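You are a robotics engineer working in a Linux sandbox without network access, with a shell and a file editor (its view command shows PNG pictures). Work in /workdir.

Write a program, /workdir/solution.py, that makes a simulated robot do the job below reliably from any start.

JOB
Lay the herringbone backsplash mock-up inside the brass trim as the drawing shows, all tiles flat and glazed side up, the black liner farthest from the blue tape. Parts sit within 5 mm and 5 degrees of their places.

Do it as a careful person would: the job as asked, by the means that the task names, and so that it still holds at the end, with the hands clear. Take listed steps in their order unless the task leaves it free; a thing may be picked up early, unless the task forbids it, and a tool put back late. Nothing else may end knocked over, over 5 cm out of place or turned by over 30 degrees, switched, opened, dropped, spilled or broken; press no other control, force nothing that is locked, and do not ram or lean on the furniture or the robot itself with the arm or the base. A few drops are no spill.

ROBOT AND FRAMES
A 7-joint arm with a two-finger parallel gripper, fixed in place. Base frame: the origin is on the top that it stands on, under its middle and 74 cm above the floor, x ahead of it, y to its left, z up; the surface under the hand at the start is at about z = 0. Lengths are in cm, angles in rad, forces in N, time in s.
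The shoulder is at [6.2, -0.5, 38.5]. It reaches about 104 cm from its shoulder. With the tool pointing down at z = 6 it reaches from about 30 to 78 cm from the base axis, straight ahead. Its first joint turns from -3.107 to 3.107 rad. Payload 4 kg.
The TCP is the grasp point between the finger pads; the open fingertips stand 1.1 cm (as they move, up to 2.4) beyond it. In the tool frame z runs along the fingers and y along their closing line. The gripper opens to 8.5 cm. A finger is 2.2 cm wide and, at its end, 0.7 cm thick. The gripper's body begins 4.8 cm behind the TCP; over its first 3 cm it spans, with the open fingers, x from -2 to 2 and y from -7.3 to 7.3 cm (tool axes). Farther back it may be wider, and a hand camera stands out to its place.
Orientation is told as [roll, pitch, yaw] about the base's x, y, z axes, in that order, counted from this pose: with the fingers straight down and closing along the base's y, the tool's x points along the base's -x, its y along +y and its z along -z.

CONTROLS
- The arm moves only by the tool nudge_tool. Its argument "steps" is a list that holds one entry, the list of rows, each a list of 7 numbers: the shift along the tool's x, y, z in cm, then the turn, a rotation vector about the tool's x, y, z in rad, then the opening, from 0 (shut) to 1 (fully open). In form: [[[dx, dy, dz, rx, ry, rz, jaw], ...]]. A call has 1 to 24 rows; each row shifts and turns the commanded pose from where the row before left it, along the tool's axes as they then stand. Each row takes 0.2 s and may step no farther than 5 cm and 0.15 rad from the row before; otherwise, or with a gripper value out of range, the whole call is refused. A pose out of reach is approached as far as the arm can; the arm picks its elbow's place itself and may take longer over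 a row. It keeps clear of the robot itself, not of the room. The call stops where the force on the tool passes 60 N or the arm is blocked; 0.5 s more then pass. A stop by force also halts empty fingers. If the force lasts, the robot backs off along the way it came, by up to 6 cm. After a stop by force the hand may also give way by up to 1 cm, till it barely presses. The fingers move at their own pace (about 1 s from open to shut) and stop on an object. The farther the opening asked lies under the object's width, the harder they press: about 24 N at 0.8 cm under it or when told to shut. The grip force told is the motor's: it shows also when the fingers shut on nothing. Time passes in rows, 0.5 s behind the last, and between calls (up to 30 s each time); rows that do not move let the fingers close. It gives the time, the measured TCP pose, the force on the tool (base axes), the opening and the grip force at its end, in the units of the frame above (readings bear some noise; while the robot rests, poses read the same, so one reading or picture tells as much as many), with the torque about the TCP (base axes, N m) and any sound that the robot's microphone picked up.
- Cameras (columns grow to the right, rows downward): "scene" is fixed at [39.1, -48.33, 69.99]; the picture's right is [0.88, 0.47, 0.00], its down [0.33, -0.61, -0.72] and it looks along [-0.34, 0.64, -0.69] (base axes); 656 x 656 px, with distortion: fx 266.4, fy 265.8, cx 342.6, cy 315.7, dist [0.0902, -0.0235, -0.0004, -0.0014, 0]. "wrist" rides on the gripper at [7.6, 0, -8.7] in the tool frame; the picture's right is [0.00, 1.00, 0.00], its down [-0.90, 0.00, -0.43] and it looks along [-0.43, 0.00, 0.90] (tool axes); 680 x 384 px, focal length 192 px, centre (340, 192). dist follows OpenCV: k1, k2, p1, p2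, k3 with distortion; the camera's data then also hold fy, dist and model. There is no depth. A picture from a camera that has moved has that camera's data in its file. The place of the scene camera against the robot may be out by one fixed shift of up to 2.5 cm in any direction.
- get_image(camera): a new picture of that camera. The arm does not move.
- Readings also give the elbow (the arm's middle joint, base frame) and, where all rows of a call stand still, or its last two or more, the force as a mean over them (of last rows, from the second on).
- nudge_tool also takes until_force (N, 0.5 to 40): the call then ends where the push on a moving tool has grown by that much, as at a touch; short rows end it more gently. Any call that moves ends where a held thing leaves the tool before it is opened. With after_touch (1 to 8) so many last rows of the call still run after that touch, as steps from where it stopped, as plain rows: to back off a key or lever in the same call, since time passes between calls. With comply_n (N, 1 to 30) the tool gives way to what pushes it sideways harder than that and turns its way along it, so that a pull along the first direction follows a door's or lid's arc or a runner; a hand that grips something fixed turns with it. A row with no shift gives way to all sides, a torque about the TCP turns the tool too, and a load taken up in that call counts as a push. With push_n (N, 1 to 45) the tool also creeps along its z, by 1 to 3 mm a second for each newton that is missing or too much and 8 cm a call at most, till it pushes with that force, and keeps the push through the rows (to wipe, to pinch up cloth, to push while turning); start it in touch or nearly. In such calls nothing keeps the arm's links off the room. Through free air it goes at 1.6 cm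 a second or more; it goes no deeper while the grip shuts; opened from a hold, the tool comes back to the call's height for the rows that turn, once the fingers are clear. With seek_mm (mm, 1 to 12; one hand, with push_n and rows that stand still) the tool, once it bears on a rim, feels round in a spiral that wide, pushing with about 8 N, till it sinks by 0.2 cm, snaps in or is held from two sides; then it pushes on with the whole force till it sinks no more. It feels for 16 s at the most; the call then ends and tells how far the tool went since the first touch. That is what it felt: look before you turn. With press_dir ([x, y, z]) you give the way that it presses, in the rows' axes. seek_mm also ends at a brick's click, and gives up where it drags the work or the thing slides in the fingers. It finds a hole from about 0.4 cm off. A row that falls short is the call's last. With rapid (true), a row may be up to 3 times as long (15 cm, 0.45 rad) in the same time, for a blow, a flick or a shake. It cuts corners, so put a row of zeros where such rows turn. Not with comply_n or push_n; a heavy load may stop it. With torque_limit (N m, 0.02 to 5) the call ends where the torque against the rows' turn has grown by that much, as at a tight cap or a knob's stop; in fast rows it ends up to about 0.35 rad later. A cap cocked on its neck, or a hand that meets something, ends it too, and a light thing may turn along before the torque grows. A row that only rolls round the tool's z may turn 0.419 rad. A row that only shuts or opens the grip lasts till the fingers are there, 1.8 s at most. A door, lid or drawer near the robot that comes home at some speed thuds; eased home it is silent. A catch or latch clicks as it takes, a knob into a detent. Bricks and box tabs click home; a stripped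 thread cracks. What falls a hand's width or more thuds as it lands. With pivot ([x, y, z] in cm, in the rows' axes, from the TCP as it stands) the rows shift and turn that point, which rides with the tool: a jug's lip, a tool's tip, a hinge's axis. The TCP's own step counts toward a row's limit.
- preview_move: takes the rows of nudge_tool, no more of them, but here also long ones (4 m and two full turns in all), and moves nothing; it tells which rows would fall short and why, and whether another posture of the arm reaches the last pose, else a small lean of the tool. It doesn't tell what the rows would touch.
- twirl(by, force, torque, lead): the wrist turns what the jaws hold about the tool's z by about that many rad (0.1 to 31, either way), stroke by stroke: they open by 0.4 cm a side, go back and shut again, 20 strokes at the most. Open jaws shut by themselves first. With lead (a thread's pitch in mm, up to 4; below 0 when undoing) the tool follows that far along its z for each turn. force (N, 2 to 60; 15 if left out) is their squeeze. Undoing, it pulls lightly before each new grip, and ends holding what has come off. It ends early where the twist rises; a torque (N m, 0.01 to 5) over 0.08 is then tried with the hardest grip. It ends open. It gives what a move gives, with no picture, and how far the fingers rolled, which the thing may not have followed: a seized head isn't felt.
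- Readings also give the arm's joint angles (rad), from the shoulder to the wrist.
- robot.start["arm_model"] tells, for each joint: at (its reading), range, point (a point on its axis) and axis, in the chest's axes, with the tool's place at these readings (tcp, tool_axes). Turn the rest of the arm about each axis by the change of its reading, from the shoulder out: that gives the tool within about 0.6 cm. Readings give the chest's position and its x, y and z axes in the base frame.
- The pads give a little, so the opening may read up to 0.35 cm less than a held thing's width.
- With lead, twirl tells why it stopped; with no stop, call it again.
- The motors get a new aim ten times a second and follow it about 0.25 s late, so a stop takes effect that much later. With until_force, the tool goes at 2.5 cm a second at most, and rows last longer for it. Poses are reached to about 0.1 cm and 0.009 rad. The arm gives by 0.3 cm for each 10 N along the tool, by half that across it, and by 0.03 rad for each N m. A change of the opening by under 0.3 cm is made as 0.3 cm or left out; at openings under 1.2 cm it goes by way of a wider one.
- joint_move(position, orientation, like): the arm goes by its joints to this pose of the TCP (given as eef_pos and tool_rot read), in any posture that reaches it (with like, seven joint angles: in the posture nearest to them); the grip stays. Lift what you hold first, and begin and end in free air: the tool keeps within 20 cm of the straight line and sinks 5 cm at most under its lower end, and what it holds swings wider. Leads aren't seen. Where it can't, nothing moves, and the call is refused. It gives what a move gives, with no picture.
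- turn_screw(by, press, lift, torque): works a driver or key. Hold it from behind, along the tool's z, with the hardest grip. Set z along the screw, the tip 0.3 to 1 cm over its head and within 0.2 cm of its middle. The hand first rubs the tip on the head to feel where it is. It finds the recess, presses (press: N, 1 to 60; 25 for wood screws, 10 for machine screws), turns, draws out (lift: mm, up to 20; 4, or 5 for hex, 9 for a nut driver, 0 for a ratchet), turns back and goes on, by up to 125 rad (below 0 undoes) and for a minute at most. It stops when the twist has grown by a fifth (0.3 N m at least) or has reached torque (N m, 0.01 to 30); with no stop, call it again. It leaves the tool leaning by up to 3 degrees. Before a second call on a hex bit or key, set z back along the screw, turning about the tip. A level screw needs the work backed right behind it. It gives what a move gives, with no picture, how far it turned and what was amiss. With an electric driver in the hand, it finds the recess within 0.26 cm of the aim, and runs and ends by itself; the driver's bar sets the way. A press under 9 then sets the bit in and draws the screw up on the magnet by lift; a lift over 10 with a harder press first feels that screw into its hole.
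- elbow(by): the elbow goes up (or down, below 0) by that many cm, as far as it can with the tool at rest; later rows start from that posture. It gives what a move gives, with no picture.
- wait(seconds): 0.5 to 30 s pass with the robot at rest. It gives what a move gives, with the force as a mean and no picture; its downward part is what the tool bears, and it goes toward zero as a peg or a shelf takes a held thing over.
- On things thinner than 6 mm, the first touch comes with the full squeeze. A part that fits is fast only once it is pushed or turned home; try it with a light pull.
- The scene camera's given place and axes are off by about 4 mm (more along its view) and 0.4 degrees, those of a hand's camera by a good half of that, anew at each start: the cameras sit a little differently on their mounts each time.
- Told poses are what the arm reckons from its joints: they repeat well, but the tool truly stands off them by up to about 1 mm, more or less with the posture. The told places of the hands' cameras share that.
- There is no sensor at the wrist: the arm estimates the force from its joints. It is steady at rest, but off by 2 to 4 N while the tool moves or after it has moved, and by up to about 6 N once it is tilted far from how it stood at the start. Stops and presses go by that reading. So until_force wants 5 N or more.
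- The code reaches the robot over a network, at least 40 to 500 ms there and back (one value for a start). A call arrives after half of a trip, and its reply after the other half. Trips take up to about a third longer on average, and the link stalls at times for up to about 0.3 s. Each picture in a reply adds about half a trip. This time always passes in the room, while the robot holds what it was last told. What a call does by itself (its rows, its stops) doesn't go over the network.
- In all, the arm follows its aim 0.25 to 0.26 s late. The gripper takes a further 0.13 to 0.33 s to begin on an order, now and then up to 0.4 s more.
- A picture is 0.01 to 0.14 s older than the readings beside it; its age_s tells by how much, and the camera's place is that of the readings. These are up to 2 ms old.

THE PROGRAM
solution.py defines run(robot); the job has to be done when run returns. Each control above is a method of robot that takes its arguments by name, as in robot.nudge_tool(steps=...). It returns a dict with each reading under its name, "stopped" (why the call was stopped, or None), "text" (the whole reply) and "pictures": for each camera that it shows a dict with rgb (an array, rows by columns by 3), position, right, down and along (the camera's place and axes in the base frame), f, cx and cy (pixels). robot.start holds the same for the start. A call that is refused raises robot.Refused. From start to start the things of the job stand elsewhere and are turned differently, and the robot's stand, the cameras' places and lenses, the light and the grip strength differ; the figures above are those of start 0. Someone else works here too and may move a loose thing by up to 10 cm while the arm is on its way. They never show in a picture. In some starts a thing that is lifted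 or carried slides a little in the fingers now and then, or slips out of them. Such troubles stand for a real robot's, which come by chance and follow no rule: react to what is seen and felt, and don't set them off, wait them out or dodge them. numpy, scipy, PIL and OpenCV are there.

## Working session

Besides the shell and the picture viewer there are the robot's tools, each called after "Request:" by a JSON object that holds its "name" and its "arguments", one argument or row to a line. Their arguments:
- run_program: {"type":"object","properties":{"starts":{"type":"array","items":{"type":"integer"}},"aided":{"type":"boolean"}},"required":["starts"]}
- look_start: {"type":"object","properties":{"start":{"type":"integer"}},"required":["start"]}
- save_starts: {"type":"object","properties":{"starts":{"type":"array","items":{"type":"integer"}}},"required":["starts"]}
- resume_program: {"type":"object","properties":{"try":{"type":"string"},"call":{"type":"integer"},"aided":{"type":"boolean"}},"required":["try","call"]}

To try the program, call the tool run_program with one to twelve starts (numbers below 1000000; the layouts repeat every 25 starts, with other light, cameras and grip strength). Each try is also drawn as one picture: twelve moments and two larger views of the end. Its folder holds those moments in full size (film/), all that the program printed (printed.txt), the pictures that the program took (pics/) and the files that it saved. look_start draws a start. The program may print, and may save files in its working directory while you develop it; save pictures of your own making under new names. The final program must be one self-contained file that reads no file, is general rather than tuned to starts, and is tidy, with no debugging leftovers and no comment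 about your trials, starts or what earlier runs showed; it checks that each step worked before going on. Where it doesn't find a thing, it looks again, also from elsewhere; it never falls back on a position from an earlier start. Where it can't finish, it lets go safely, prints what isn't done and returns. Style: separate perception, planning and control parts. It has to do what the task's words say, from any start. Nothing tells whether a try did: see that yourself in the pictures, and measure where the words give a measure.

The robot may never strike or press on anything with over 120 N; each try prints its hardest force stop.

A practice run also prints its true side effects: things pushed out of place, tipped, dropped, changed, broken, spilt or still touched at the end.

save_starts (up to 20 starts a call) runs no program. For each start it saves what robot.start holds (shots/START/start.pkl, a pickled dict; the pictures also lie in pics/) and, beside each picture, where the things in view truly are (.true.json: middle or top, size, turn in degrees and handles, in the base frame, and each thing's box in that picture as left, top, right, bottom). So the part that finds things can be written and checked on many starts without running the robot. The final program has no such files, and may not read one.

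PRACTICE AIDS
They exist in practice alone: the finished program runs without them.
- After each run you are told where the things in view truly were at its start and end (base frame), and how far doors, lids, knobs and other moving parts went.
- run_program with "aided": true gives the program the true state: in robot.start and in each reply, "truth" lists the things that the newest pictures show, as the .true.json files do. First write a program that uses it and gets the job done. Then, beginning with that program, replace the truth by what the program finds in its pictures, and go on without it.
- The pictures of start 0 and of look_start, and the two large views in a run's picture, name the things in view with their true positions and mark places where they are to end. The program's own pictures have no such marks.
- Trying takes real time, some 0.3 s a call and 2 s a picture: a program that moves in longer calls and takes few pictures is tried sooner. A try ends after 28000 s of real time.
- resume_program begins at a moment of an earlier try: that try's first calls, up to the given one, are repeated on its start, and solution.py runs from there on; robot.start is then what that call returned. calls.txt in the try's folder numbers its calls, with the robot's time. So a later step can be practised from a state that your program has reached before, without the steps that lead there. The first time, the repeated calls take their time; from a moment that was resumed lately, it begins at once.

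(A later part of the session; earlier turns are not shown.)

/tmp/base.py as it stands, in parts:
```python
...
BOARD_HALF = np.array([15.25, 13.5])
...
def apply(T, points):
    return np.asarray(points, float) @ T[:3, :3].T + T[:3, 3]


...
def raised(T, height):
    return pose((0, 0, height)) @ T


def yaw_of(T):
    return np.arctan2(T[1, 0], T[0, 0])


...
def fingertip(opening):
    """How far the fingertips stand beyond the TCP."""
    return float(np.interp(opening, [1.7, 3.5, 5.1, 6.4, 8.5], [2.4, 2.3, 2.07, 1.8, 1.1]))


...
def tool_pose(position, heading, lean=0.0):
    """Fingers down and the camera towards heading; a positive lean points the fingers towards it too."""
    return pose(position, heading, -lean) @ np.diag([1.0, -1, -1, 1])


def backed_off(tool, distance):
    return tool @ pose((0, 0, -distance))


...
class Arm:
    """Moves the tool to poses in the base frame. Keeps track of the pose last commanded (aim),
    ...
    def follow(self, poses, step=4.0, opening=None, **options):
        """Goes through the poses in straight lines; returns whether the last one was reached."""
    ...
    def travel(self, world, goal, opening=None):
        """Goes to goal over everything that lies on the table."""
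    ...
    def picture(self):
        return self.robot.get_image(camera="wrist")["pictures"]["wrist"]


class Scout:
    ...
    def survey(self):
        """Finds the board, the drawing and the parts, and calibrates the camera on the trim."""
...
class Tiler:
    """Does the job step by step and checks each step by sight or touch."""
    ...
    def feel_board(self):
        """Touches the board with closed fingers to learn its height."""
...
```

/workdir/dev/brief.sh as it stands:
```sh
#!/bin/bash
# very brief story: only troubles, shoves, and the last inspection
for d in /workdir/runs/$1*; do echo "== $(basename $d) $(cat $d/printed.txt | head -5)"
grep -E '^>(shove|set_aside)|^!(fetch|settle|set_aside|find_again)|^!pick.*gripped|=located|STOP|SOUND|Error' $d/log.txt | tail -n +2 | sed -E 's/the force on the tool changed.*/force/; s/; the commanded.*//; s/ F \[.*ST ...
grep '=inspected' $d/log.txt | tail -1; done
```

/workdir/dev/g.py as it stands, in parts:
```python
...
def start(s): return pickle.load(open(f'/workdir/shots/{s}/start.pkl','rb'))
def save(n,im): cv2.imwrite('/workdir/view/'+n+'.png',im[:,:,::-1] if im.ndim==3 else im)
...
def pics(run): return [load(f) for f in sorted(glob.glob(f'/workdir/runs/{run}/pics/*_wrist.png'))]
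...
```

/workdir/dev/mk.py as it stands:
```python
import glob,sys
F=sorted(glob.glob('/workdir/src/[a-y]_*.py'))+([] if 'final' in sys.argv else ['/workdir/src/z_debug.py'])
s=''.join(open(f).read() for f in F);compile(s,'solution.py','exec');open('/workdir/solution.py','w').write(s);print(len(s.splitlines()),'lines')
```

View /workdir/view/a.png

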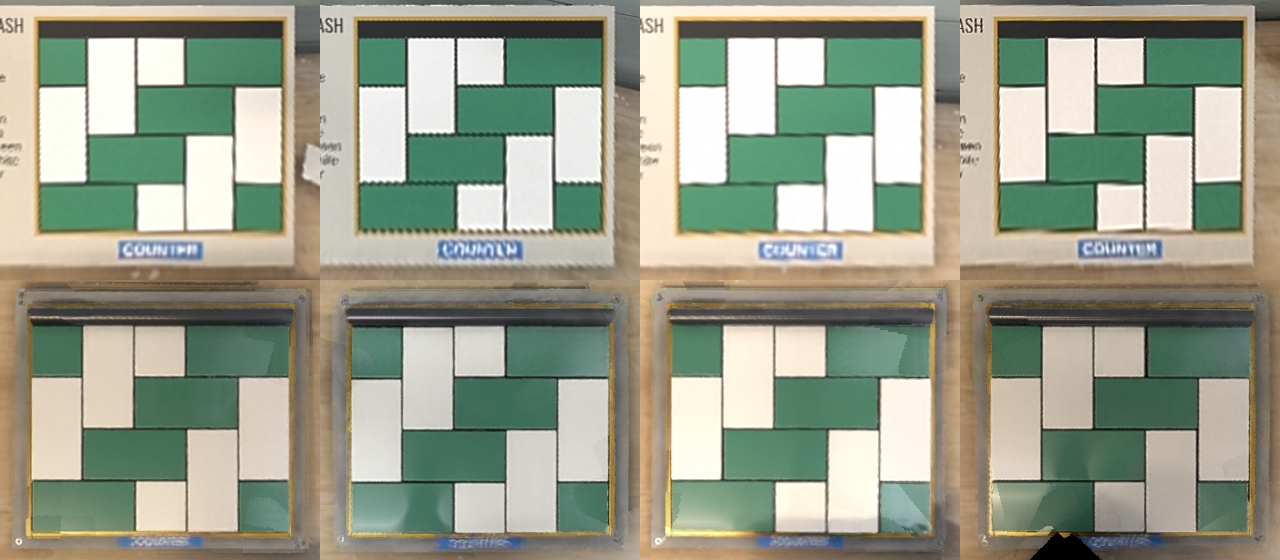

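Request:
{"name": "run_program", "arguments": {
  "starts": [201,202,205,206,207,208,209,211,212,213]
}}

```text
start 201: the program ran to its end; ended at 848 s after 587 calls; force stops 0; side effects: none; picture: runs/017_start201/film.png
truly, at the start (base frame, cm): long tile middle [23.4, 46.4, 0.6], turned 11.0 degrees; long tile middle [5.6, 43.3, 0.6], turned 23.0 degrees; long tile middle [39.3, 47.2, 0.6], turned 3.0 degrees; long tile middle [33.0, 57.8, 0.6], turned -20.0 degrees; long tile middle [20.4, -3.8, 0.6], turned 1.0 degrees; long tile middle [25.1, -12.4, 0.6], turned 7.0 degrees; long tile middle [9.8, -29.3, 0.6], turned 173.0 degrees; long tile middle [43.8, 1.6, 0.6], turned -7.0 degrees; square tile middle [13.8, 70.7, 0.6], turned -75.0 degrees; square tile middle [22.3, 70.9, 0.6], turned 2.0 degrees; square tile middle [35.5, -15.2, 0.6], turned -73.0 degrees; square tile middle [27.7, -33.1, 0.6], turned 126.0 degrees; pencil liner middle [29.4, 39.7, 1.0], turned -2.0 degrees
truly, at the end (base frame, cm): long tile middle [23.3, 27.7, 1.9], turned 90.0 degrees; long tile middle [33.7, 17.4, 1.9], turned 90.0 degrees; long tile middle [28.5, 22.6, 1.9], turned 90.0 degrees; long tile middle [38.8, 12.3, 1.9], turned 90.0 degrees; long tile middle [36.2, 25.2, 1.9], turned 0.0 degrees; long tile middle [31.0, 30.4, 1.9], turned 0.0 degrees; long tile middle [31.1, 9.7, 1.9], turned -180.0 degrees; long tile middle [25.9, 14.8, 1.9], turned 0.0 degrees; square tile middle [23.3, 9.7, 1.9], turned -90.0 degrees; square tile middle [38.8, 30.4, 1.9], turned -90.0 degrees; square tile middle [38.8, 20.0, 1.9], turned -90.0 degrees; square tile middle [23.3, 20.0, 1.9], turned -90.0 degrees; pencil liner middle [42.2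, 19.9, 2.3], turned 90.0 degrees; tile drawing middle [64.7, 24.8, 13.3], turned -84.0 degrees

start 202: the program ran to its end; ended at 1155 s after 730 calls; force stops 0; side effects: none; picture: runs/017_start202/film.png
truly, at the start (base frame, cm): long tile middle [32.8, 12.8, 0.6], turned 127.0 degrees; long tile middle [52.7, 9.4, 0.6], turned 34.0 degrees; long tile middle [44.8, -1.5, 0.6], turned -18.0 degrees; long tile middle [61.2, -4.3, 0.6], turned 45.0 degrees; long tile middle [4.4, -22.6, 0.6], turned -45.0 degrees; long tile middle [-11.2, -26.2, 0.6], turned -61.0 degrees; long tile middle [15.1, -38.7, 0.6], turned 32.0 degrees; long tile middle [7.3, -50.7, 0.6], turned 147.0 degrees; square tile middle [40.2, 19.9, 0.6], turned 5.0 degrees; square tile middle [41.4, 31.2, 0.6], turned -10.0 degrees; square tile middle [-16.5, -47.5, 0.6], turned 128.0 degrees; square tile middle [-3.4, -44.2, 0.6], turned -71.0 degrees; pencil liner middle [32.9, -1.7, 1.0], turned -40.0 degrees
truly, at the end (base frame, cm): long tile middle [25.5, -14.8, 1.9], turned -135.0 degrees; long tile middle [25.5, -29.5, 1.9], turned -135.0 degrees; long tile middle [25.5, -7.6, 1.9], turned 45.0 degrees; long tile middle [25.5, -22.2, 1.9], turned -135.0 degrees; long tile middle [32.9, -11.2, 1.9], turned -45.0 degrees; long tile middle [32.8, -18.5, 1.9], turned -45.0 degrees; long tile middle [18.2, -25.9, 1.9], turned 135.0 degrees; long tile middle [18.2, -18.5, 1.9], turned 134.0 degrees; square tile middle [12.7, -20.3, 1.9], turned -136.0 degrees; square tile middle [38.3, -16.6, 1.9], turned -135.0 degrees; square tile middle [31.0, -24.0, 1.9], turned -135.0 degrees; square tile middle [20.0, -13.0, 1.9], turned 45.0 degrees; pencil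 liner middle [33.4, -26.4, 2.3], turned 45.0 degrees; tile drawing middle [42.9, -46.9, 13.3], turned -130.0 degrees
Not finished: a part does not lie right.

start 205: the program ran to its end; ended at 1189 s after 634 calls; force stops 0; side effects: none; picture: runs/017_start205/film.png
truly, at the start (base frame, cm): long tile middle [28.0, 9.6, 0.6], turned 144.0 degrees; long tile middle [41.1, 8.3, 0.6], turned -51.0 degrees; long tile middle [38.1, -0.3, 0.6], turned -45.0 degrees; long tile middle [57.6, -14.7, 0.6], turned 169.0 degrees; long tile middle [-5.8, -21.2, 0.6], turned -22.0 degrees; long tile middle [-1.3, -60.5, 0.6], turned -28.0 degrees; long tile middle [16.1, -46.9, 0.6], turned -32.0 degrees; long tile middle [6.5, -53.4, 0.6], turned 111.0 degrees; square tile middle [38.9, 25.3, 0.6], turned 49.0 degrees; square tile middle [57.2, 11.3, 0.6], turned -167.0 degrees; square tile middle [-10.5, -32.2, 0.6], turned 121.0 degrees; square tile middle [-9.6, -46.9, 0.6], turned 88.0 degrees; pencil liner middle [41.7, -15.8, 1.0], turned -45.0 degrees; tile drawing middle [40.1, -48.0, 13.3], turned -133.0 degrees
truly, at the end (base frame, cm): long tile middle [22.1, -18.3, 1.9], turned 45.0 degrees; long tile middle [22.0, -25.7, 1.9], turned -135.0 degrees; long tile middle [22.1, -11.0, 1.9], turned 45.0 degrees; long tile middle [22.1, -33.1, 1.9], turned 45.0 degrees; long tile middle [14.8, -29.4, 1.9], turned 135.0 degrees; long tile middle [29.4, -22.1, 1.9], turned -45.0 degrees; long tile middle [29.4, -14.6, 1.9], turned -45.0 degrees; long tile middle [14.8, -21.9, 1.9], turned 135.0 degrees; square tile middle [34.8, -20.2, 1.9], turned -45.0 degrees; square tile middle [9.3, -23.9, 1.9], turned 45.0 degrees; square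 tile middle [16.7, -16.5, 1.9], turned -135.0 degrees; square tile middle [27.5, -27.5, 1.9], turned 135.0 degrees; pencil liner middle [30.1, -30.0, 2.3], turned -135.0 degrees; tile drawing middle [40.1, -48.0, 13.3], turned -133.0 degrees

start 206: the program ran to its end; ended at 852 s after 517 calls; force stops 0; side effects: none; picture: runs/017_start206/film.png
truly, at the start (base frame, cm): long tile middle [43.1, 19.0, 0.6], turned 22.0 degrees; long tile middle [56.0, 22.3, 0.6], turned -49.0 degrees; long tile middle [75.7, 16.7, 0.6], turned -39.0 degrees; long tile middle [73.6, 4.0, 0.6], turned -173.0 degrees; long tile middle [27.1, -49.8, 0.6], turned -171.0 degrees; long tile middle [10.4, -19.1, 0.6], turned -48.0 degrees; long tile middle [22.9, -24.6, 0.6], turned -129.0 degrees; long tile middle [16.5, -41.6, 0.6], turned -1.0 degrees; square tile middle [50.8, 40.1, 0.6], turned -18.0 degrees; square tile middle [67.7, 40.0, 0.6], turned 147.0 degrees; square tile middle [-8.8, -34.6, 0.6], turned 67.0 degrees; square tile middle [2.6, -34.7, 0.6], turned -153.0 degrees; pencil liner middle [60.1, 1.6, 1.0], turned -32.0 degrees; tile drawing middle [56.8, -36.7, 13.3], turned -139.0 degrees
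truly, at the end (base frame, cm): long tile middle [36.1, 3.0, 1.9], turned 45.0 degrees; long tile middle [36.2, -4.2, 1.9], turned 45.0 degrees; long tile middle [36.2, -18.9, 1.9], turned 45.0 degrees; long tile middle [36.2, -11.6, 1.9], turned -135.0 degrees; long tile middle [43.5, -7.9, 1.9], turned 135.0 degrees; long tile middle [43.5, -0.6, 1.9], turned -45.0 degrees; long tile middle [28.8, -15.3, 1.9], turned -45.0 degrees; long tile middle [28.8, -8.0, 1.9], turned -45.0 degrees; square tile middle [23.3, -9.7, 1.9], turned -45.0 degrees; square tile middle [49.0, -6.1, 1.9], turned 45.0 degrees; square tile middle [41.7, -13.4, 1.9], turned 135.0 degrees; square tile middle [30.6, -2.5, 1.9], turned -45.0 degrees; pencil liner middle [44.0, -15.8, 2.3], turned 45.0 degrees; tile drawing middle [56.8, -36.7, 13.3], turned -139.0 degrees

start 207: the program ran to its end; ended at 942 s after 631 calls; force stops 0; side effects: none; picture: runs/017_start207/film.png
truly, at the start (base frame, cm): long tile middle [16.5, 36.9, 0.6], turned -173.0 degrees; long tile middle [19.6, 45.8, 0.6], turned 11.0 degrees; long tile middle [33.1, 38.1, 0.6], turned -10.0 degrees; long tile middle [50.4, 46.6, 0.6], turned -67.0 degrees; long tile middle [19.7, -10.4, 0.6], turned -26.0 degrees; long tile middle [43.6, -40.8, 0.6], turned -160.0 degrees; long tile middle [41.8, -23.3, 0.6], turned 141.0 degrees; long tile middle [4.0, -22.2, 0.6], turned -133.0 degrees; square tile middle [20.0, 56.9, 0.6], turned 90.0 degrees; square tile middle [34.9, 56.7, 0.6], turned -97.0 degrees; square tile middle [18.7, -29.8, 0.6], turned -12.0 degrees; square tile middle [41.6, -10.6, 0.6], turned 81.0 degrees; pencil liner middle [29.1, 29.1, 1.0], turned 3.0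 degrees
truly, at the end (base frame, cm): long tile middle [28.5, 12.6, 1.9], turned -90.0 degrees; long tile middle [33.7, 7.4, 1.9], turned 90.0 degrees; long tile middle [23.4, 17.7, 1.9], turned 90.0 degrees; long tile middle [38.9, 2.2, 1.9], turned -90.0 degrees; long tile middle [36.3, 15.1, 1.9], turned 0.0 degrees; long tile middle [26.0, 4.8, 1.9], turned 180.0 degrees; long tile middle [31.0, -0.4, 1.9], turned -180.0 degrees; long tile middle [31.1, 20.3, 1.9], turned 0.0 degrees; square tile middle [38.9, 20.3, 1.9], turned 0.0 degrees; square tile middle [23.3, -0.4, 1.9], turned 90.0 degrees; square tile middle [38.9, 10.0, 1.9], turned 90.0 degrees; square tile middle [23.4, 9.9, 1.9], turned -180.0 degrees; pencil liner middle [42.3, 10.0, 2.3], turned 90.0 degrees; tile drawing middle [59.3, 17.2, 13.3], turned -96.0 degrees

start 208: the program ran to its end; ended at 1638 s after 767 calls; force stops 0; side effects: none; picture: runs/017_start208/film.png
truly, at the start (base frame, cm): long tile middle [16.0, 24.5, 0.6], turned 12.0 degrees; long tile middle [11.9, 35.0, 0.6], turned 180.0 degrees; long tile middle [38.4, 25.7, 0.6], turned 157.0 degrees; long tile middle [22.8, 52.6, 0.6], turned -91.0 degrees; long tile middle [11.8, -20.4, 0.6], turned 26.0 degrees; long tile middle [29.1, -53.3, 0.6], turned -102.0 degrees; long tile middle [30.4, -21.2, 0.6], turned 30.0 degrees; long tile middle [26.7, -38.2, 0.6], turned 53.0 degrees; square tile middle [42.0, 43.4, 0.6], turned 147.0 degrees; square tile middle [28.4, 35.7, 0.6], turned -19.0 degrees; square tile middle [9.3, -40.5, 0.6], turned 120.0 degrees; square tile middle [41.1, -34.2, 0.6], turned 103.0 degrees; pencil liner middle [25.4, 17.6, 1.0], turned -4.0 degrees
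truly, at the end (base frame, cm): long tile middle [28.5, 2.6, 1.9], turned -90.0 degrees; long tile middle [33.7, -2.7, 1.9], turned 90.0 degrees; long tile middle [23.3, 7.7, 1.9], turned -90.0 degrees; long tile middle [38.8, -7.8, 1.9], turned 90.0 degrees; long tile middle [31.0, 10.3, 1.9], turned 180.0 degrees; long tile middle [36.3, 5.1, 1.9], turned 0.0 degrees; long tile middle [31.1, -10.4, 1.9], turned 0.0 degrees; long tile middle [25.9, -5.3, 1.9], turned -180.0 degrees; square tile middle [38.8, 10.3, 1.9], turned 90.0 degrees; square tile middle [23.3, -10.5, 1.9], turned -180.0 degrees; square tile middle [38.9, 0.0, 1.9], turned 180.0 degrees; square tile middle [23.3, -0.2, 1.9], turned -90.0 degrees; pencil liner middle [25.4, 17.6, 1.0], turned -4.0 degrees; tile drawing middle [57.6, 12.1, 13.3], turned -90.0 degrees
Not finished: the fingers met something.
Not in place: the black liner part at +0, +10 cm from the board's middle.

start 209: the program ran to its end; ended at 1570 s after 896 calls; force stops 0; side effects: none; picture: runs/017_start209/film.png
truly, at the start (base frame, cm): long tile middle [12.6, 32.9, 0.6], turned 21.0 degrees; long tile middle [17.9, 42.7, 0.6], turned -5.0 degrees; long tile middle [42.2, 37.5, 0.6], turned -1.0 degrees; long tile middle [37.3, 44.8, 0.6], turned 2.0 degrees; long tile middle [26.7, -8.9, 0.6], turned -1.0 degrees; long tile middle [11.0, -19.3, 0.6], turned -18.0 degrees; long tile middle [41.7, -14.5, 0.6], turned -126.0 degrees; long tile middle [47.9, -26.8, 0.6], turned -25.0 degrees; square tile middle [52.6, 50.7, 0.6], turned -135.0 degrees; square tile middle [22.1, 56.0, 0.6], turned -94.0 degrees; square tile middle [19.1, -29.6, 0.6], turned -105.0 degrees; square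 tile middle [32.5, -32.1, 0.6], turned -140.0 degrees; pencil liner middle [39.7, 29.7, 1.0], turned -5.0 degrees; tile drawing middle [67.0, 7.7, 13.3], turned -88.0 degrees
truly, at the end (base frame, cm): long tile middle [28.5, 12.5, 1.9], turned 90.0 degrees; long tile middle [23.3, 17.7, 1.9], turned 90.0 degrees; long tile middle [33.6, 7.3, 1.9], turned 90.0 degrees; long tile middle [31.1, 20.3, 1.9], turned 0.0 degrees; long tile middle [36.3, 15.1, 1.9], turned 1.0 degrees; long tile middle [31.0, -0.4, 1.9], turned -180.0 degrees; long tile middle [25.9, 4.7, 1.9], turned 0.0 degrees; square tile middle [23.3, -0.4, 1.9], turned -90.0 degrees; square tile middle [38.9, 20.4, 1.9], turned -180.0 degrees; square tile middle [23.3, 9.9, 1.9], turned 180.0 degrees; pencil liner middle [42.3, 10.0, 2.3], turned 90.0 degrees
Not finished: the fingers met something.

start 211: the program ran to its end; ended at 703 s after 505 calls; force stops 0; side effects: none; picture: runs/017_start211/film.png
truly, at the start (base frame, cm): long tile middle [59.1, 2.8, 0.6], turned 88.0 degrees; long tile middle [27.8, 9.8, 0.6], turned 131.0 degrees; long tile middle [37.3, -6.5, 0.6], turned -35.0 degrees; long tile middle [53.4, -15.3, 0.6], turned -61.0 degrees; long tile middle [-8.2, -24.6, 0.6], turned -51.0 degrees; long tile middle [-6.2, -47.3, 0.6], turned 1.0 degrees; long tile middle [8.3, -46.0, 0.6], turned -54.0 degrees; long tile middle [0.6, -59.3, 0.6], turned 152.0 degrees; square tile middle [36.8, 21.1, 0.6], turned -24.0 degrees; square tile middle [47.2, -0.4, 0.6], turned 58.0 degrees; square tile middle [-25.7, -50.4, 0.6], turned 21.0 degrees; square tile middle [-18.1, -32.6, 0.6], turned -9.0 degrees; pencil liner middle [28.8, -11.1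, 1.0], turned -50.0 degrees; filler spreader middle [76.7, -17.6, 0.8], turned -115.0 degrees; tile drawing middle [37.5, -48.4, 13.3], turned -138.0 degrees
truly, at the end (base frame, cm): long tile middle [18.4, -29.2, 1.9], turned -135.0 degrees; long tile middle [18.4, -36.5, 1.9], turned 45.0 degrees; long tile middle [18.5, -14.4, 1.9], turned -135.0 degrees; long tile middle [18.5, -21.8, 1.9], turned -135.0 degrees; long tile middle [11.2, -25.5, 1.9], turned -45.0 degrees; long tile middle [25.7, -25.5, 1.9], turned 135.0 degrees; long tile middle [25.8, -18.1, 1.9], turned -45.0 degrees; long tile middle [11.1, -32.9, 1.9], turned 135.0 degrees; square tile middle [31.1, -23.7, 1.9], turned -135.0 degrees; square tile middle [5.7, -27.3, 1.9], turned -45.0 degrees; square tile middle [23.9, -31.0, 1.9], turned 135.0 degrees; square tile middle [13.0, -19.9, 1.9], turned 45.0 degrees; pencil liner middle [26.4, -33.3, 2.3], turned -135.0 degrees; tile drawing middle [37.5, -48.4, 13.3], turned -138.0 degrees

start 212: the program ran to its end; ended at 1075 s after 717 calls; force stops 0; side effects: none; picture: runs/017_start212/film.png
truly, at the start (base frame, cm): long tile middle [30.0, 10.7, 0.6], turned 131.0 degrees; long tile middle [67.8, 0.0, 0.6], turned 63.0 degrees; long tile middle [44.0, 0.5, 0.6], turned -16.0 degrees; long tile middle [46.9, 23.2, 0.6], turned 41.0 degrees; long tile middle [2.1, -29.3, 0.6], turned -55.0 degrees; long tile middle [-6.8, -35.1, 0.6], turned -26.0 degrees; long tile middle [11.3, -43.8, 0.6], turned -136.0 degrees; long tile middle [11.8, -60.0, 0.6], turned -42.0 degrees; square tile middle [34.2, 19.4, 0.6], turned 150.0 degrees; square tile middle [49.7, 13.7, 0.6], turned -97.0 degrees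; square tile middle [-13.1, -49.5, 0.6], turned 14.0 degrees; square tile middle [1.6, -48.7, 0.6], turned -104.0 degrees; pencil liner middle [33.3, -7.9, 1.0], turned -36.0 degrees
truly, at the end (base frame, cm): long tile middle [22.0, -10.9, 1.9], turned -135.0 degrees; long tile middle [22.0, -25.6, 1.9], turned -135.0 degrees; long tile middle [22.0, -18.2, 1.9], turned -135.0 degrees; long tile middle [22.1, -32.8, 1.9], turned -135.0 degrees; long tile middle [29.3, -14.6, 1.9], turned -45.0 degrees; long tile middle [29.4, -21.9, 1.9], turned -45.0 degrees; long tile middle [14.7, -21.9, 1.9], turned -45.0 degrees; long tile middle [14.7, -29.3, 1.9], turned -45.0 degrees; square tile middle [9.2, -23.7, 1.9], turned -45.0 degrees; square tile middle [34.9, -20.1, 1.9], turned -135.0 degrees; square tile middle [27.6, -27.4, 1.9], turned 45.0 degrees; square tile middle [16.5, -16.4, 1.9], turned -45.0 degrees; pencil liner middle [29.9, -29.8, 2.3], turned -135.0 degrees; tile drawing middle [38.4, -46.9, 13.3], turned -135.0 degrees

start 213: the program ran to its end; ended at 677 s after 493 calls; force stops 0; side effects: none; picture: runs/017_start213/film.png
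truly, at the start (base frame, cm): long tile middle [33.7, 24.3, 0.6], turned -12.0 degrees; long tile middle [76.8, 25.6, 0.6], turned -49.0 degrees; long tile middle [59.1, 3.6, 0.6], turned -39.0 degrees; long tile middle [66.2, 10.8, 0.6], turned -7.0 degrees; long tile middle [14.9, -17.5, 0.6], turned -72.0 degrees; long tile middle [-5.7, -28.3, 0.6], turned 94.0 degrees; long tile middle [25.7, -25.0, 0.6], turned -49.0 degrees; long tile middle [13.5, -42.8, 0.6], turned -161.0 degrees; square tile middle [51.5, 27.3, 0.6], turned -7.0 degrees; square tile middle [64.8, 32.3, 0.6], turned -115.0 degrees; square tile middle [1.7, -38.8, 0.6], turned -162.0 degrees; square tile middle [18.8, -31.4, 0.6], turned -159.0 degrees; pencil liner middle [48.5, 4.8, 1.0], turned -42.0 degrees; tile drawing middle [59.4, -24.2, 13.3], turned -131.0 degrees
truly, at the end (base frame, cm): long tile middle [36.1, -4.2, 1.9], turned 45.0 degrees; long tile middle [36.1, -18.8, 1.9], turned 45.0 degrees; long tile middle [36.1, 3.1, 1.9], turned 45.0 degrees; long tile middle [36.1, -11.5, 1.9], turned 45.0 degrees; long tile middle [43.5, -0.5, 1.9], turned -45.0 degrees; long tile middle [43.4, -7.8, 1.9], turned 134.0 degrees; long tile middle [28.7, -15.2, 1.9], turned -45.0 degrees; long tile middle [28.8, -7.8, 1.9], turned -45.0 degrees; square tile middle [23.3, -9.7, 1.9], turned -135.0 degrees; square tile middle [49.0, -6.0, 1.9], turned 135.0 degrees; square tile middle [41.6, -13.3, 1.9], turned -135.0 degrees; square tile middle [30.6, -2.4, 1.9], turned -45.0 degrees; pencil liner middle [44.0, -15.8, 2.3], turned 45.0 degrees; tile drawing middle [59.4, -24.2, 13.3], turned -131.0 degrees
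```

```bash
cd /workdir; dev/brief.sh 017
```

```text
== 017_start201 
shove green-square [-5.47, -0.31, 0.0];shove green-square [0.23, -0.07, 0.0];>set_aside;#281 joint t418  [41.46, 18.22, 6.82] STOP the held thing left the tool;!fetch ('a part slipped out of the fingers');=located True green-long<42.60 18.77 3.03|-11.8 -3.1 74.6>;>set_aside;shove white-square [-0.0, -0.39, 0.0];3 >set_aside;#501 joint t702  [21.5, 61.08, 7.12] STOP the held thing left the tool;!fetch ('a part slipped out of the fingers');=located True green-square<20.17 61.45 1.20|0.0 0.0 99.7>
=inspected 0.05,-0.19 0.02,-0.09 -0.01,-0.09 -0.04,-0.13 -0.14,-0.18 -0.09,-0.12 -0.04,-0.08 0.03,-0.02 -0.05,-0.08 -0.11,-0.12 -0.13,-0.13 -0.15,-0.07 0.05,0.10
== 017_start202 Not finished: a part does not lie right.
shove green-square [-2.96, 2.72, 0.0];shove white-long [-2.25, 2.01, 0.0];shove white-square [-4.33, 3.61, 0.0];shove white-square [0.22, -0.41, 0.0];shove white-square [0.26, -0.26, 0.0];shove green-long [-2.93, 2.85, 0.0];shove green-long [-1.65, 1.32, 0.0];shove green-long [-0.16, 0.16, -0.0];shove white-square [-0.21, 0.12, 0.0];>set_aside;shove white-long [-0.19, -0.1, 0.0];shove green-square [-0.21, -0.11, 0.0]
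=inspected 0.04,-0.12 0.14,-0.00 0.06,-0.04 0.00,-0.06 -0.07,-0.07! -0.03,-0.06 0.06,0.01 0.04,0.07 -0.04,0.02 -0.07,-0.03 -0.10,-0.03 -0.10,0.03 0.17,0.02!
== 017_start205 
!fetch ('a part has been moved');=located True green-long<38.96 -5.43 1.20|0.0 0.0 136.5>;shove green-long [-3.65, 4.23, -0.0];shove white-square [-3.34, 3.96, -0.0];shove white-square [0.17, 0.15, 0.0];shove green-long [-1.22, 1.7, -0.0];shove white-long [-1.36, 1.68, -0.0];shove white-long [0.16, 0.19, -0.0];shove green-square [-1.46, 1.5, -0.0];>set_aside;shove white-square [-0.15, 0.21, -0.0];shove green-long [-0.11, 0.21, -0.0]
=inspected -0.21,-0.14 -0.12,-0.01 -0.15,-0.04 -0.10,-0.01 -0.07,-0.09 0.06,0.00 -0.03,0.04 0.01,0.07 0.12,0.02 0.10,0.10 0.06,0.03 0.13,0.17 -0.08,0.10
== 017_start206 
shove green-square [-3.77, 3.35, 0.0];shove white-long [-1.56, 1.29, 0.0];#232 joint t397  [73.53, 3.82, 7.23] STOP the held thing left the tool;!fetch ('a part slipped out of the fingers');=located True green-long<73.47 3.90 1.20|0.0 0.0 6.8>;shove green-long [-0.12, 0.17, -0.0];2 >set_aside
=inspected 0.10,-0.14 0.16,-0.05 0.08,0.02 0.04,-0.03 -0.05,-0.08 -0.07,-0.03 0.02,0.04 0.03,0.07 -0.04,0.05 -0.07,0.01 -0.13,0.00 -0.10,0.05 0.08,0.08
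== 017_start207 
shove green-square [-7.62, -0.26, 0.0];!fetch ('a part has been moved');=located True white-long<46.51 -34.20 1.20|0.0 0.0 27.4>;shove white-long [-4.72, -0.27, 0.0];#156 nudge t268 12 [36.63, 5.11, 4.02] STOP row 6: force;shove white-long [-4.44, -0.29, 0.0];#168 nudge t290 11 [36.79, 5.14, 3.87] STOP row 5: force;shove white-long [-4.42, -0.32, 0.0];#180 nudge t313 11 [36.75, 5.23, 3.98] STOP row 6: force;shove white-long [-4.42, -0.33, 0.0];#192 nudge t336 11 [36.83, 5.17, 3.93] STOP row 6: force;shove white-square [-5.05, -0.54, 0.0];!settle ('a part is not where it was put');=located True white-square<23.53 10.07 2.47|0.0 0.0 90.7>;shove white-long [-4.07, 0.08, -0.0];shove green-long [-0.2, 0.01, -0.0];shove green-long [-0.21, -0.04, 0.0];shove white-square [-0.3, -0.09, 0.0];>set_aside;shove white-long [-0.11, -0.37, 0.0];>set_aside;shove green-square [-0.3, -0.05, 0.0]
=inspected 0.14,-0.18 0.15,-0.10 0.07,-0.02 0.05,-0.05 -0.03,-0.10 -0.00,-0.04 0.05,0.01 0.05,0.01 0.01,0.02 -0.01,-0.02 -0.08,-0.00 -0.03,0.03 0.06,0.07
== 017_start208 Not finished: the fingers met something.
Not in place: the black liner part at +0, +10 cm from the board's middle.
shove green-square [-5.48, -0.47, 0.0];#105 joint t189  [31.63, -29.73, 6.92] STOP the held thing left the tool;!fetch ('a part slipped out of the fingers');=located True white-long<30.31 -32.24 1.20|0.0 0.0 77.0>;shove green-square [0.12, -0.41, 0.0];shove white-long [-4.45, -0.36, 0.0];shove white-square [-7.56, -0.55, 0.0];shove white-square [0.1, -0.33, 0.0];shove green-long [-6.48, -0.14, 0.0];shove green-long [-2.05, -0.18, 0.0];#322 nudge t591 2 [11.93, 35.09, 7.12] STOP row 2: the held thing left the tool;!fetch ('a part slipped out of the fingers');=located True green-long<11.95 35.11 1.20|0.0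 0.0 0.0>;shove green-long [-0.21, -0.01, 0.0];shove white-square [-0.08, -0.25, 0.0];>set_aside;shove green-square [-0.2, -0.06, 0.0];#580 nudge t1003 1 [20.84, 17.87, 3.11] STOP row 1: force;!fetch ('the fingers met something');=located True black-liner<25.38 17.54 2.00|0.0 0.0 175.9>;#604 nudge t1084 1 [20.77, 17.8, 3.08] STOP row 1: force;!fetch ('the fingers met something');=located True black-liner<25.36 17.54 2.00|0.0 0.0 176.0>;#628 nudge t1165 1 [20.7, 17.83, 3.09] STOP row 1: force;!fetch ('the fingers met something');=located True black-liner<25.36 17.49 2.00|0.0 0.0 176.1>;#652 nudge t1247 1 [20.78, 17.78, 3.11] STOP row 1: force;!fetch ('the fingers met something');=located True black-liner<25.37 17.56 2.00|0.0 0.0 176.2>;#676 nudge t1329 1 [20.79, 17.84, 3.1] STOP row 1: force;!fetch ('the fingers met something');=located True black-liner<25.37 17.59 2.00|0.0 0.0 175.9>;#700 nudge t1411 1 [20.76, 17.77, 3.12] STOP row 1: force;!fetch ('the fingers met something');=located True black-liner<25.37 17.57 2.00|0.0 0.0 176.0>;#724 nudge t1493 1 [20.86, 17.83, 3.1] STOP row 1: force;!fetch ('the fingers met something');=located True black-liner<25.36 17.53 2.00|0.0 0.0 175.8>;#748 nudge t1575 1 [20.93, 17.8, 3.11] STOP row 1: force;!fetch ('the fingers met something');=located True black-liner<25.35 17.56 2.00|0.0 0.0 175.9>
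=inspected 0.17,-0.14 0.16,-0.09 0.15,-0.10 0.14,-0.10 0.03,-0.20 -0.01,-0.09 0.08,-0.06 0.09,-0.03 0.04,0.02 -0.02,-0.00 -0.07,-0.12 -0.05,-0.07
== 017_start209 Not finished: the fingers met something.
shove green-square [-7.49, -0.27, 0.0];shove green-square [0.27, 0.04, 0.0];shove white-long [-4.47, -0.37, 0.0];shove white-square [-5.43, -0.5, 0.0];!settle ('a part is not where it was put');=located True white-square<34.05 16.76 2.46|0.0 0.0 177.6>;>set_aside;shove white-square [-4.92, -0.49, 0.0];#360 joint t584  [39.42, 3.33, 7.06] STOP the held thing left the tool;!fetch ('a part slipped out of the fingers');=located True green-long<39.96 2.89 2.46|0.0 0.0 87.1>;shove green-long [-1.18, -0.35, 0.0];shove green-long [0.05, -0.34, 0.0];#400 nudge t655 1 [38.8, 9.34, 4.23] STOP row 1: force;!settle ('the fingers met something');=located True green-long<38.77 2.65 2.46|0.0 0.0 89.4>;shove green-long [0.04, -0.39, 0.0];#434 nudge t720 1 [38.84, 9.41, 4.23] STOP row 1: force;!settle ('the fingers met something');=located True green-long<38.77 2.62 2.46|0.0 0.0 89.6>;shove green-long [0.03, -0.38, 0.0];#468 nudge t784 1 [38.87, 9.37, 4.2] STOP row 1: force;!settle ('the fingers met something');=located True green-long<38.77 2.65 2.46|0.0 0.0 89.3>;shove green-long [0.01, -0.4, 0.0];>set_aside;=located True white-long<26.63 -8.92 1.20|0.0 0.0 -1.0>;shove white-long [7.0, -0.12, 0.0]
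=inspected 0.13,-0.19 0.16,-0.12 0.11,-0.13 0.05,-0.15 -0.03,-0.10! 0.01,-0.12 0.08,-0.08 0.03,0.02 -0.02,-0.02 -0.02,-0.02 -0.07,-0.05 -0.16,0.05 0.03,0.07
== 017_start211 
shove green-long [-3.44, 4.18, -0.0];shove green-long [0.22, 0.12, 0.0];shove white-square [-2.63, 2.96, -0.0];shove white-square [0.27, -0.2, 0.0];shove green-long [0.23, 0.12, 0.0];shove white-long [0.11, 0.2, -0.0];2 >set_aside
=inspected -0.16,-0.21 -0.09,-0.14 -0.14,-0.12 -0.10,-0.12 -0.02,-0.07 0.09,-0.13 0.00,-0.04 0.04,-0.07 0.13,-0.03 0.17,-0.05 0.10,-0.00 0.17,0.05 -0.09,0.11
== 017_start212 
!fetch ('a part has been moved');=located True green-long<52.49 -1.24 1.20|0.0 0.0 164.0>;shove green-long [-3.63, 4.14, -0.0];shove green-long [0.18, -0.18, 0.0];shove white-square [-3.66, 4.28, -0.0];shove white-square [0.45, -0.24, 0.0];shove white-square [0.46, -0.25, 0.0];shove white-square [0.42, -0.23, 0.0];shove green-long [-1.26, 1.68, -0.0];#247 joint t389  [15.96, -24.39, 7.08] STOP the held thing left the tool;!fetch ('a part slipped out of the fingers');=located True white-long<15.48 -24.72 2.46|0.0 0.0 139.1>;#259 nudge t406 1 [15.4, -24.69, 3.79] STOP row 1: force;=located True white-long<15.51 -24.75 2.46|0.0 0.0 139.1>;#271 nudge t422 1 [15.43, -24.71, 3.78] STOP row 1: force;=located True white-long<15.52 -24.77 2.46|0.0 0.0 139.1>;#283 nudge t438 1 [15.31, -24.67, 3.77] STOP row 1: force;=located True white-long<15.52 -24.76 2.46|0.0 0.0 139.1>;>set_aside;shove white-long [-1.28, 1.59, -0.0];#368 joint t563  [37.9, 2.26, 7.09] STOP the held thing left the tool;!fetch ('a part slipped out of the fingers');=located True green-square<37.99 3.05 1.20|0.0 0.0 98.8>;shove green-square [-1.31, 1.45, -0.0];shove white-long [0.27, 0.15, 0.0];#506 nudge t760 2 [67.7, 0.01, 7.07] STOP row 2: the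 held thing left the tool;!fetch ('a part slipped out of the fingers');=located True green-long<67.72 0.06 1.20|0.0 0.0 60.5>;shove white-long [-0.15, 0.28, -0.0];!settle ('a part is not where it was put');=located True black-liner<29.94 -29.90 3.26|0.0 0.0 44.4>
=inspected -0.11,-0.18 -0.07,-0.14 -0.15,-0.11 -0.10,-0.12 -0.04,-0.13 0.03,-0.13 -0.13,0.01 -0.12,-0.05 0.01,-0.07 0.08,-0.09 -0.10,-0.02 -0.03,-0.04 -0.08,0.05
== 017_start213 
shove green-square [-3.81, 3.05, 0.0];shove green-square [-0.12, -0.23, 0.0];shove white-long [-1.63, 1.44, 0.0];>set_aside;shove white-square [-0.35, -0.19, 0.0];shove white-long [-0.19, -0.1, 0.0];>set_aside
=inspected 0.06,-0.17 0.13,-0.10 0.02,-0.13 -0.03,-0.14 -0.13,-0.14 -0.10,-0.12 0.01,-0.09 0.10,-0.04 0.01,-0.06 -0.07,-0.07 -0.16,-0.04 -0.15,0.01 0.08,0.01
```

```bash
cd /workdir && grep -v ' pic ' runs/017_start208/log.txt | grep -B9 -A3 '#580 ' | cut -c1-150; echo; grep -v ' pic ' runs/017_start209/log.txt | grep -B7 -A1 '#400 ' | cut -c1-170; echo;  grep -v ' pic ' runs/017_start209/log.txt | tail -22 | cut -c1-150; echo; grep -v ' pic ' runs/017_start212/log.txt | grep -B7 -A1 '#259 ' | cut -c1-170
```

```text
=seen 1
  #575 nudge t989 2 [27.86, 17.51, 10.16] F [-2.0, -1.0, 2.0] o 3.04 j -0.0 0.1 0.1 -0.8  
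  #576 joint t998  [22.9, 18.13, 10.19] F [3.0, -1.0, 2.0] o 3.04 j 0.0 0.8 -0.0 1.4  
>refresh
=seen 1
=approach black-liner<25.37 17.50 2.00|0.0 0.0 176.0> grip<20.74 17.82 2.79|0.0 -8.6 176.0> o3.0 False
  #578 nudge t1001 4 [21.01, 17.76, 4.74] F [1.0, 1.0, 2.0] o 3.04 j -0.0 0.9 -0.1 1.5  
>confirm black-liner<25.37 17.50 2.00|0.0 0.0 176.0> 
   fit <-0.04 -0.01 0.00|0.0 0.0 0.0> 0.97
  #580 nudge t1003 1 [20.84, 17.87, 3.11] F [1.0, 1.0, 4.0] o 3.04 j 0.0 0.8 -0.2 1.5 STOP stopped in row 1: the force on the tool changed by as much 
!pick Setback('the fingers met something')
!fetch Setback('the fingers met something')
>find_again black-liner<25.41 17.51 2.00|0.0 0.0 176.0>

   fit <0.09 0.07 -0.05|-1.0 0.3 2.3> 0.95
   fit <-0.00 -0.02 0.00|0.0 0.0 -0.0> 1.00
=measured <7.41 6.82 1.20|0.0 0.0 179.4>
>shove green-long<38.77 2.57 2.46|0.0 0.0 89.3> [0.05, -0.34, 0.0] to <38.83 8.49 3.80|0.0 0.0 89.9> o2.9
  #397 nudge t648 2 [34.16, -9.3, 11.5] F [0.0, 1.0, 0.0] o 2.91 j -0.0 0.1 0.2 0.2  
  #398 joint t652  [38.83, 9.38, 9.49] F [2.0, -1.0, 1.0] o 2.91 j -0.0 0.1 0.2 1.2  
  #399 nudge t653 2 [38.8, 9.37, 6.28] F [1.0, -0.0, 0.0] o 2.91 j -0.0 0.1 0.1 1.2  
  #400 nudge t655 1 [38.8, 9.34, 4.23] F [1.0, -2.0, 2.0] o 2.91 j -0.0 0.1 0.1 1.2 STOP stopped in row 1: the force on the tool changed by as much as was asked; the comm
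!shove Setback('the fingers met something')

   fit <0.01 0.01 0.00|0.0 0.0 0.0> 1.00
   fit <0.00 -0.03 0.11|-0.7 -0.1 0.0> 1.00
   fit <-0.01 0.03 0.00|0.0 0.0 0.0> 1.00
   fit <-0.02 -0.03 0.13|-1.4 0.6 -0.0> 0.93
   fit <0.03 0.04 0.00|0.0 0.0 0.1> 0.93
   fit <-0.02 0.01 -0.03|-1.3 -0.3 0.0> 0.65
   fit <0.03 -0.01 0.00|0.0 0.0 -0.0> 0.66
=inspected 0.13,-0.19 0.16,-0.12 0.11,-0.13 0.05,-0.15 -0.03,-0.10! 0.01,-0.12 0.08,-0.08 0.03,0.02 -0.02,-0.02 -0.02,-0.02 -0.07,-0.05 -0.16,0.05 0.0
>settle slot green-long<-7.70 -8.58 1.20|0.0 0.0 0.0>
>measure green-long<23.29 17.74 2.78|2.2 -1.0 89.6>
  #890 nudge t1562 2 [32.12, 10.01, 16.96] F [1.0, -1.0, -0.0] o 8.53 j 0.0 -0.0 0.4 -2.2  
  #891 joint t1564  [23.26, 18.77, 11.45] F [1.0, -1.0, 0.0] o 8.53 j 0.0 -0.1 0.1 -2.3  
=register <0.00 -0.05 0.00|0.0 0.0 -0.0>
  #893 nudge t1566 2 [23.3, 18.75, 11.47] F [1.0, -1.0, 1.0] o 8.53 j 0.0 -0.1 0.1 -2.3  
  #894 joint t1568  [23.36, 27.65, 11.48] F [-0.0, -3.0, -1.0] o 8.53 j 0.0 -0.0 0.3 -1.8  
=register <0.07 -0.04 0.00|0.0 0.0 -0.1>
   fit <-0.08 0.00 -0.28|-3.3 0.8 -0.1> 0.95
   fit <0.00 -0.01 0.00|0.0 0.0 0.1> 0.95
=measured <-7.65 -8.68 1.20|0.0 0.0 179.7>
>leave
  #896 nudge t1570 4 [23.36, 27.59, 25.03] F [3.0, -2.0, -2.0] o 8.53 j 0.0 -0.0 0.7 -1.8  
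cpu 57.40

=seen 1
>confirm white-long<15.48 -24.72 2.46|0.0 0.0 139.1> 
   fit <0.07 0.03 0.00|0.0 0.0 0.1> 1.00
=approach white-long<15.41 -24.70 2.46|0.0 0.0 139.2> grip<15.41 -24.70 3.63|0.0 0.0 -40.8> o5.8 False
  #257 nudge t404 3 [15.38, -24.62, 5.64] F [-1.0, -1.0, -1.0] o 5.80 j -0.0 -0.1 -0.1 0.6  
>confirm white-long<15.41 -24.70 2.46|0.0 0.0 139.2> 
   fit <0.11 0.01 0.00|0.0 0.0 0.0> 1.00
  #259 nudge t406 1 [15.4, -24.69, 3.79] F [2.0, -0.0, 1.0] o 5.80 j -0.0 -0.0 -0.2 0.5 STOP stopped in row 1: the force on the tool changed by as much as was asked; the 
!pick Setback('the fingers met something')
```

```bash
cd /workdir && cat > dev/exp_f.py <<'E'

def run(robot):
    if 'eef_pos' not in robot.start:
        robot.start.update(robot.wait(seconds=0.5))
    arm = Arm(robot); T = arm.aim.copy(); o = arm.opening
    D = 2.48 if abs(T[0, 3] - 38.8) < 1 else 2.0
    out = []
    for d in np.r_[0, D - 1, D - 0.6, D - 0.4, D - 0.3, D - 0.2, D - 0.1, D]:
        arm.follow([backed_off(T, -d)] * 3, step=0.3)
        out.append('%.2f:%s' % (arm.reading['eef_pos'][2], np.round(arm.reading['force']).astype(int).tolist()))
    print(' '.join(out).replace(', ', ','))
    arm.picture()
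    out = []
    for step, f in [(4, 9), (4, 9), (4, 12), (0.3, 9), (0.3, 6), (0.15, 6)]:
        arm.follow([T, T])
        ok = arm.follow([backed_off(T, -D)], step=step, until_force=f)
        out.append('%s/%s:%s %.2f' % (step, f, ok, arm.reading['eef_pos'][2]))
    print('; '.join(out))
E
cat /tmp/base.py dev/exp_f.py > solution.py
```

```text
(no output)
```

Request:
{"name": "resume_program", "arguments": {
  "try": "017_start209",
  "call": 399
}}

```text
start 209: the program ran to its end; ended at 686 s after 21 calls; force stops 0; side effects: mock green long4 is still touched; picture: runs/018_start209/film.png
truly, at the start (base frame, cm): long tile middle [12.6, 32.9, 0.6], turned 21.0 degrees; long tile middle [17.9, 42.7, 0.6], turned -5.0 degrees; long tile middle [42.2, 37.5, 0.6], turned -1.0 degrees; long tile middle [37.3, 44.8, 0.6], turned 2.0 degrees; long tile middle [26.7, -8.9, 0.6], turned -1.0 degrees; long tile middle [11.0, -19.3, 0.6], turned -18.0 degrees; long tile middle [41.7, -14.5, 0.6], turned -126.0 degrees; long tile middle [47.9, -26.8, 0.6], turned -25.0 degrees; square tile middle [52.6, 50.7, 0.6], turned -135.0 degrees; square tile middle [22.1, 56.0, 0.6], turned -94.0 degrees; square tile middle [19.1, -29.6, 0.6], turned -105.0 degrees; square tile middle [32.5, -32.1, 0.6], turned -140.0 degrees; pencil liner middle [39.7, 29.7, 1.0], turned -5.0 degrees; tile drawing middle [67.0, 7.7, 13.3], turned -88.0 degrees
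truly, at the end (base frame, cm): long tile middle [28.6, 12.6, 1.9], turned 90.0 degrees; long tile middle [38.8, 2.7, 1.9], turned 89.0 degrees; long tile middle [23.5, 17.7, 1.9], turned 90.0 degrees; long tile middle [33.7, 7.5, 1.9], turned 89.0 degrees; long tile middle [26.7, -8.9, 0.6], turned -1.0 degrees; long tile middle [11.0, -19.3, 0.6], turned -18.0 degrees; long tile middle [31.0, -0.4, 1.9], turned -180.0 degrees; long tile middle [25.9, 4.7, 1.9], turned 0.0 degrees; square tile middle [23.3, -0.4, 1.9], turned -90.0 degrees; square tile middle [22.1, 56.0, 0.6], turned -94.0 degrees; square tile middle [23.3, 9.9, 1.9], turned 180.0 degrees; square tile middle [32.5, -32.1, 0.6], turned -140.0 degrees; pencil liner middle [39.7, 29.7, 1.0], turned -5.0 degrees; tile drawing middle [67.0, 7.7, 13.3], turned -88.0 degrees
6.29:[1,0,0] 4.79:[0,-1,1] 4.42:[-1,-1,2] 4.23:[0,0,4] 4.23:[0,0,5] 4.22:[-1,-1,7] 4.21:[-1,-1,10] 4.20:[-1,-1,12]
4/9:False 4.23; 4/9:False 4.20; 4/12:False 4.22; 0.3/9:False 4.23; 0.3/6:False 4.23; 0.15/6:False 4.23
```

Request:
{"name": "resume_program", "arguments": {
  "try": "017_start208",
  "call": 578
}}

```text
start 208: the program ran to its end; ended at 1036 s after 21 calls; force stops 0; side effects: none; picture: runs/019_start208/film.png
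truly, at the start (base frame, cm): long tile middle [16.0, 24.5, 0.6], turned 12.0 degrees; long tile middle [11.9, 35.0, 0.6], turned 180.0 degrees; long tile middle [38.4, 25.7, 0.6], turned 157.0 degrees; long tile middle [22.8, 52.6, 0.6], turned -91.0 degrees; long tile middle [11.8, -20.4, 0.6], turned 26.0 degrees; long tile middle [29.1, -53.3, 0.6], turned -102.0 degrees; long tile middle [30.4, -21.2, 0.6], turned 30.0 degrees; long tile middle [26.7, -38.2, 0.6], turned 53.0 degrees; square tile middle [42.0, 43.4, 0.6], turned 147.0 degrees; square tile middle [28.4, 35.7, 0.6], turned -19.0 degrees; square tile middle [9.3, -40.5, 0.6], turned 120.0 degrees; square tile middle [41.1, -34.2, 0.6], turned 103.0 degrees; pencil liner middle [25.4, 17.6, 1.0], turned -4.0 degrees
truly, at the end (base frame, cm): long tile middle [28.5, 2.6, 1.9], turned -90.0 degrees; long tile middle [33.7, -2.6, 1.9], turned 90.0 degrees; long tile middle [23.3, 7.7, 1.9], turned -90.0 degrees; long tile middle [38.8, -7.7, 1.9], turned 90.0 degrees; long tile middle [31.1, 10.4, 1.9], turned -180.0 degrees; long tile middle [36.3, 5.2, 1.9], turned 0.0 degrees; long tile middle [31.1, -10.4, 1.9], turned 0.0 degrees; long tile middle [25.9, -5.3, 1.9], turned -180.0 degrees; square tile middle [38.8, 10.3, 1.9], turned 90.0 degrees; square tile middle [23.3, -10.5, 1.9], turned -180.0 degrees; square tile middle [39.0, 0.0, 1.9], turned 180.0 degrees; square tile middle [23.3, -0.2, 1.9], turned -90.0 degrees; pencil liner middle [25.4, 17.6, 1.0], turned -4.0 degrees; tile drawing middle [57.6, 12.1, 13.3], turned -90.0 degrees
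4.79:[2,1,1] 3.80:[1,0,5] 3.34:[2,1,2] 3.18:[1,0,2] 3.11:[1,0,5] 3.11:[1,0,7] 3.10:[1,1,10] 3.10:[2,2,13]
4/9:False 3.11; 4/9:False 3.12; 4/12:True 3.08; 0.3/9:False 3.09; 0.3/6:False 3.09; 0.15/6:False 3.12
```

```bash
cd /workdir; python3 dev/mk.py; ls runs/018_start209/pics runs/019_start208/pics | tail -20; cd dev; python3 - <<'E'
from g import *
a=pics('018_start209')[-1]['rgb'];b=pics('019_start208')[-1]['rgb']
save('a',np.hstack([a,b]))
E
```

```text
1602 lines
runs/018_start209/pics:
455_wrist.json
455_wrist.png

runs/019_start208/pics:
633_wrist.json
633_wrist.png
642_wrist.json
642_wrist.png
```

View /workdir/view/a.png

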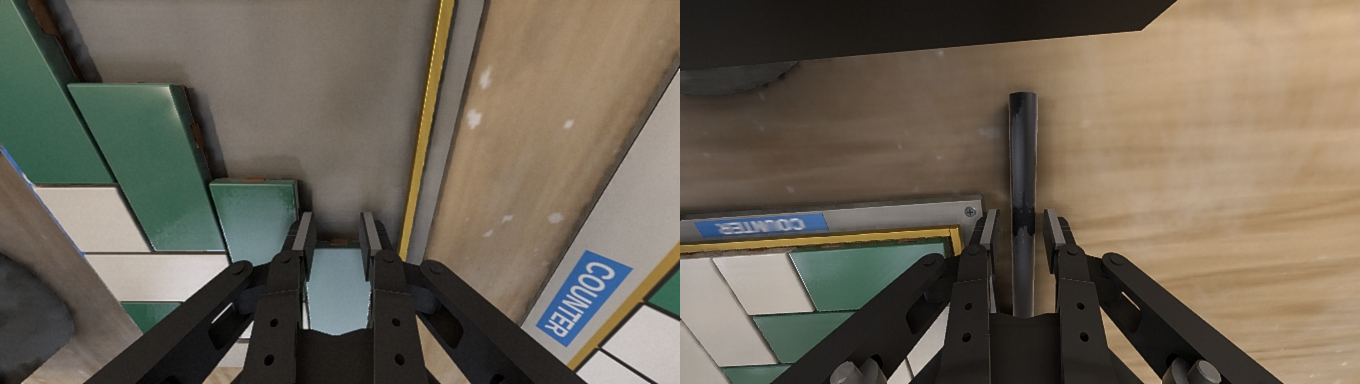

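```bash
cd /workdir && cat > dev/exp_p.py <<'E'

def run(robot):
    t = Tiler(robot); arm = t.arm
    w = t.world = t.scout.survey(); t.feel_board()
    B = w.board; top = B[2, 3]
    def probe(o, d, heading, ext):
        p = apply(B, (BOARD_HALF[0] + d + ext, 0, 0)); p[2] = top + fingertip(o)
        T = tool_pose(p, yaw_of(B) + heading)
        arm.follow([raised(arm.aim, max(0, T[2, 3] + 0.5 - arm.aim[2, 3])), raised(T, 0.5), raised(T, 0.5)], opening=o)
        arm.follow([raised(T, -1.2)], step=0.12, until_force=6)
        arm.follow([arm.aim] * 2)
        return '%.2f:%.2f' % (d, T[2, 3] - arm.reading['eef_pos'][2])
    arm.follow([raised(arm.aim, 4)])
    for o in (3.0, 6.5):
        arm.travel(w, tool_pose(apply(B, (19, 0, 6)), yaw_of(B) + np.pi / 2), o)
        print('y', o, arm.opening, ' '.join(probe(o, d, np.pi / 2, o / 2) for d in (0.4, 0.6, 0.7, 0.8, 0.9, 1.0, 1.1, 1.2, 1.3, 1.4, 1.5, 1.7, 1.9)))
        arm.follow([raised(arm.aim, 4)])
    arm.travel(w, tool_pose(apply(B, (18, 0, 6)), yaw_of(B)), 3.0)
    print('x', ' '.join(probe(3.0, d, 0, 0) for d in (0.9, 1.0, 1.1, 1.2, 1.3, 1.4, 1.6)))
    arm.follow([raised(arm.aim, 8)])
E
cat /tmp/base.py dev/exp_p.py > solution.py
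```

```text
(no output)
```

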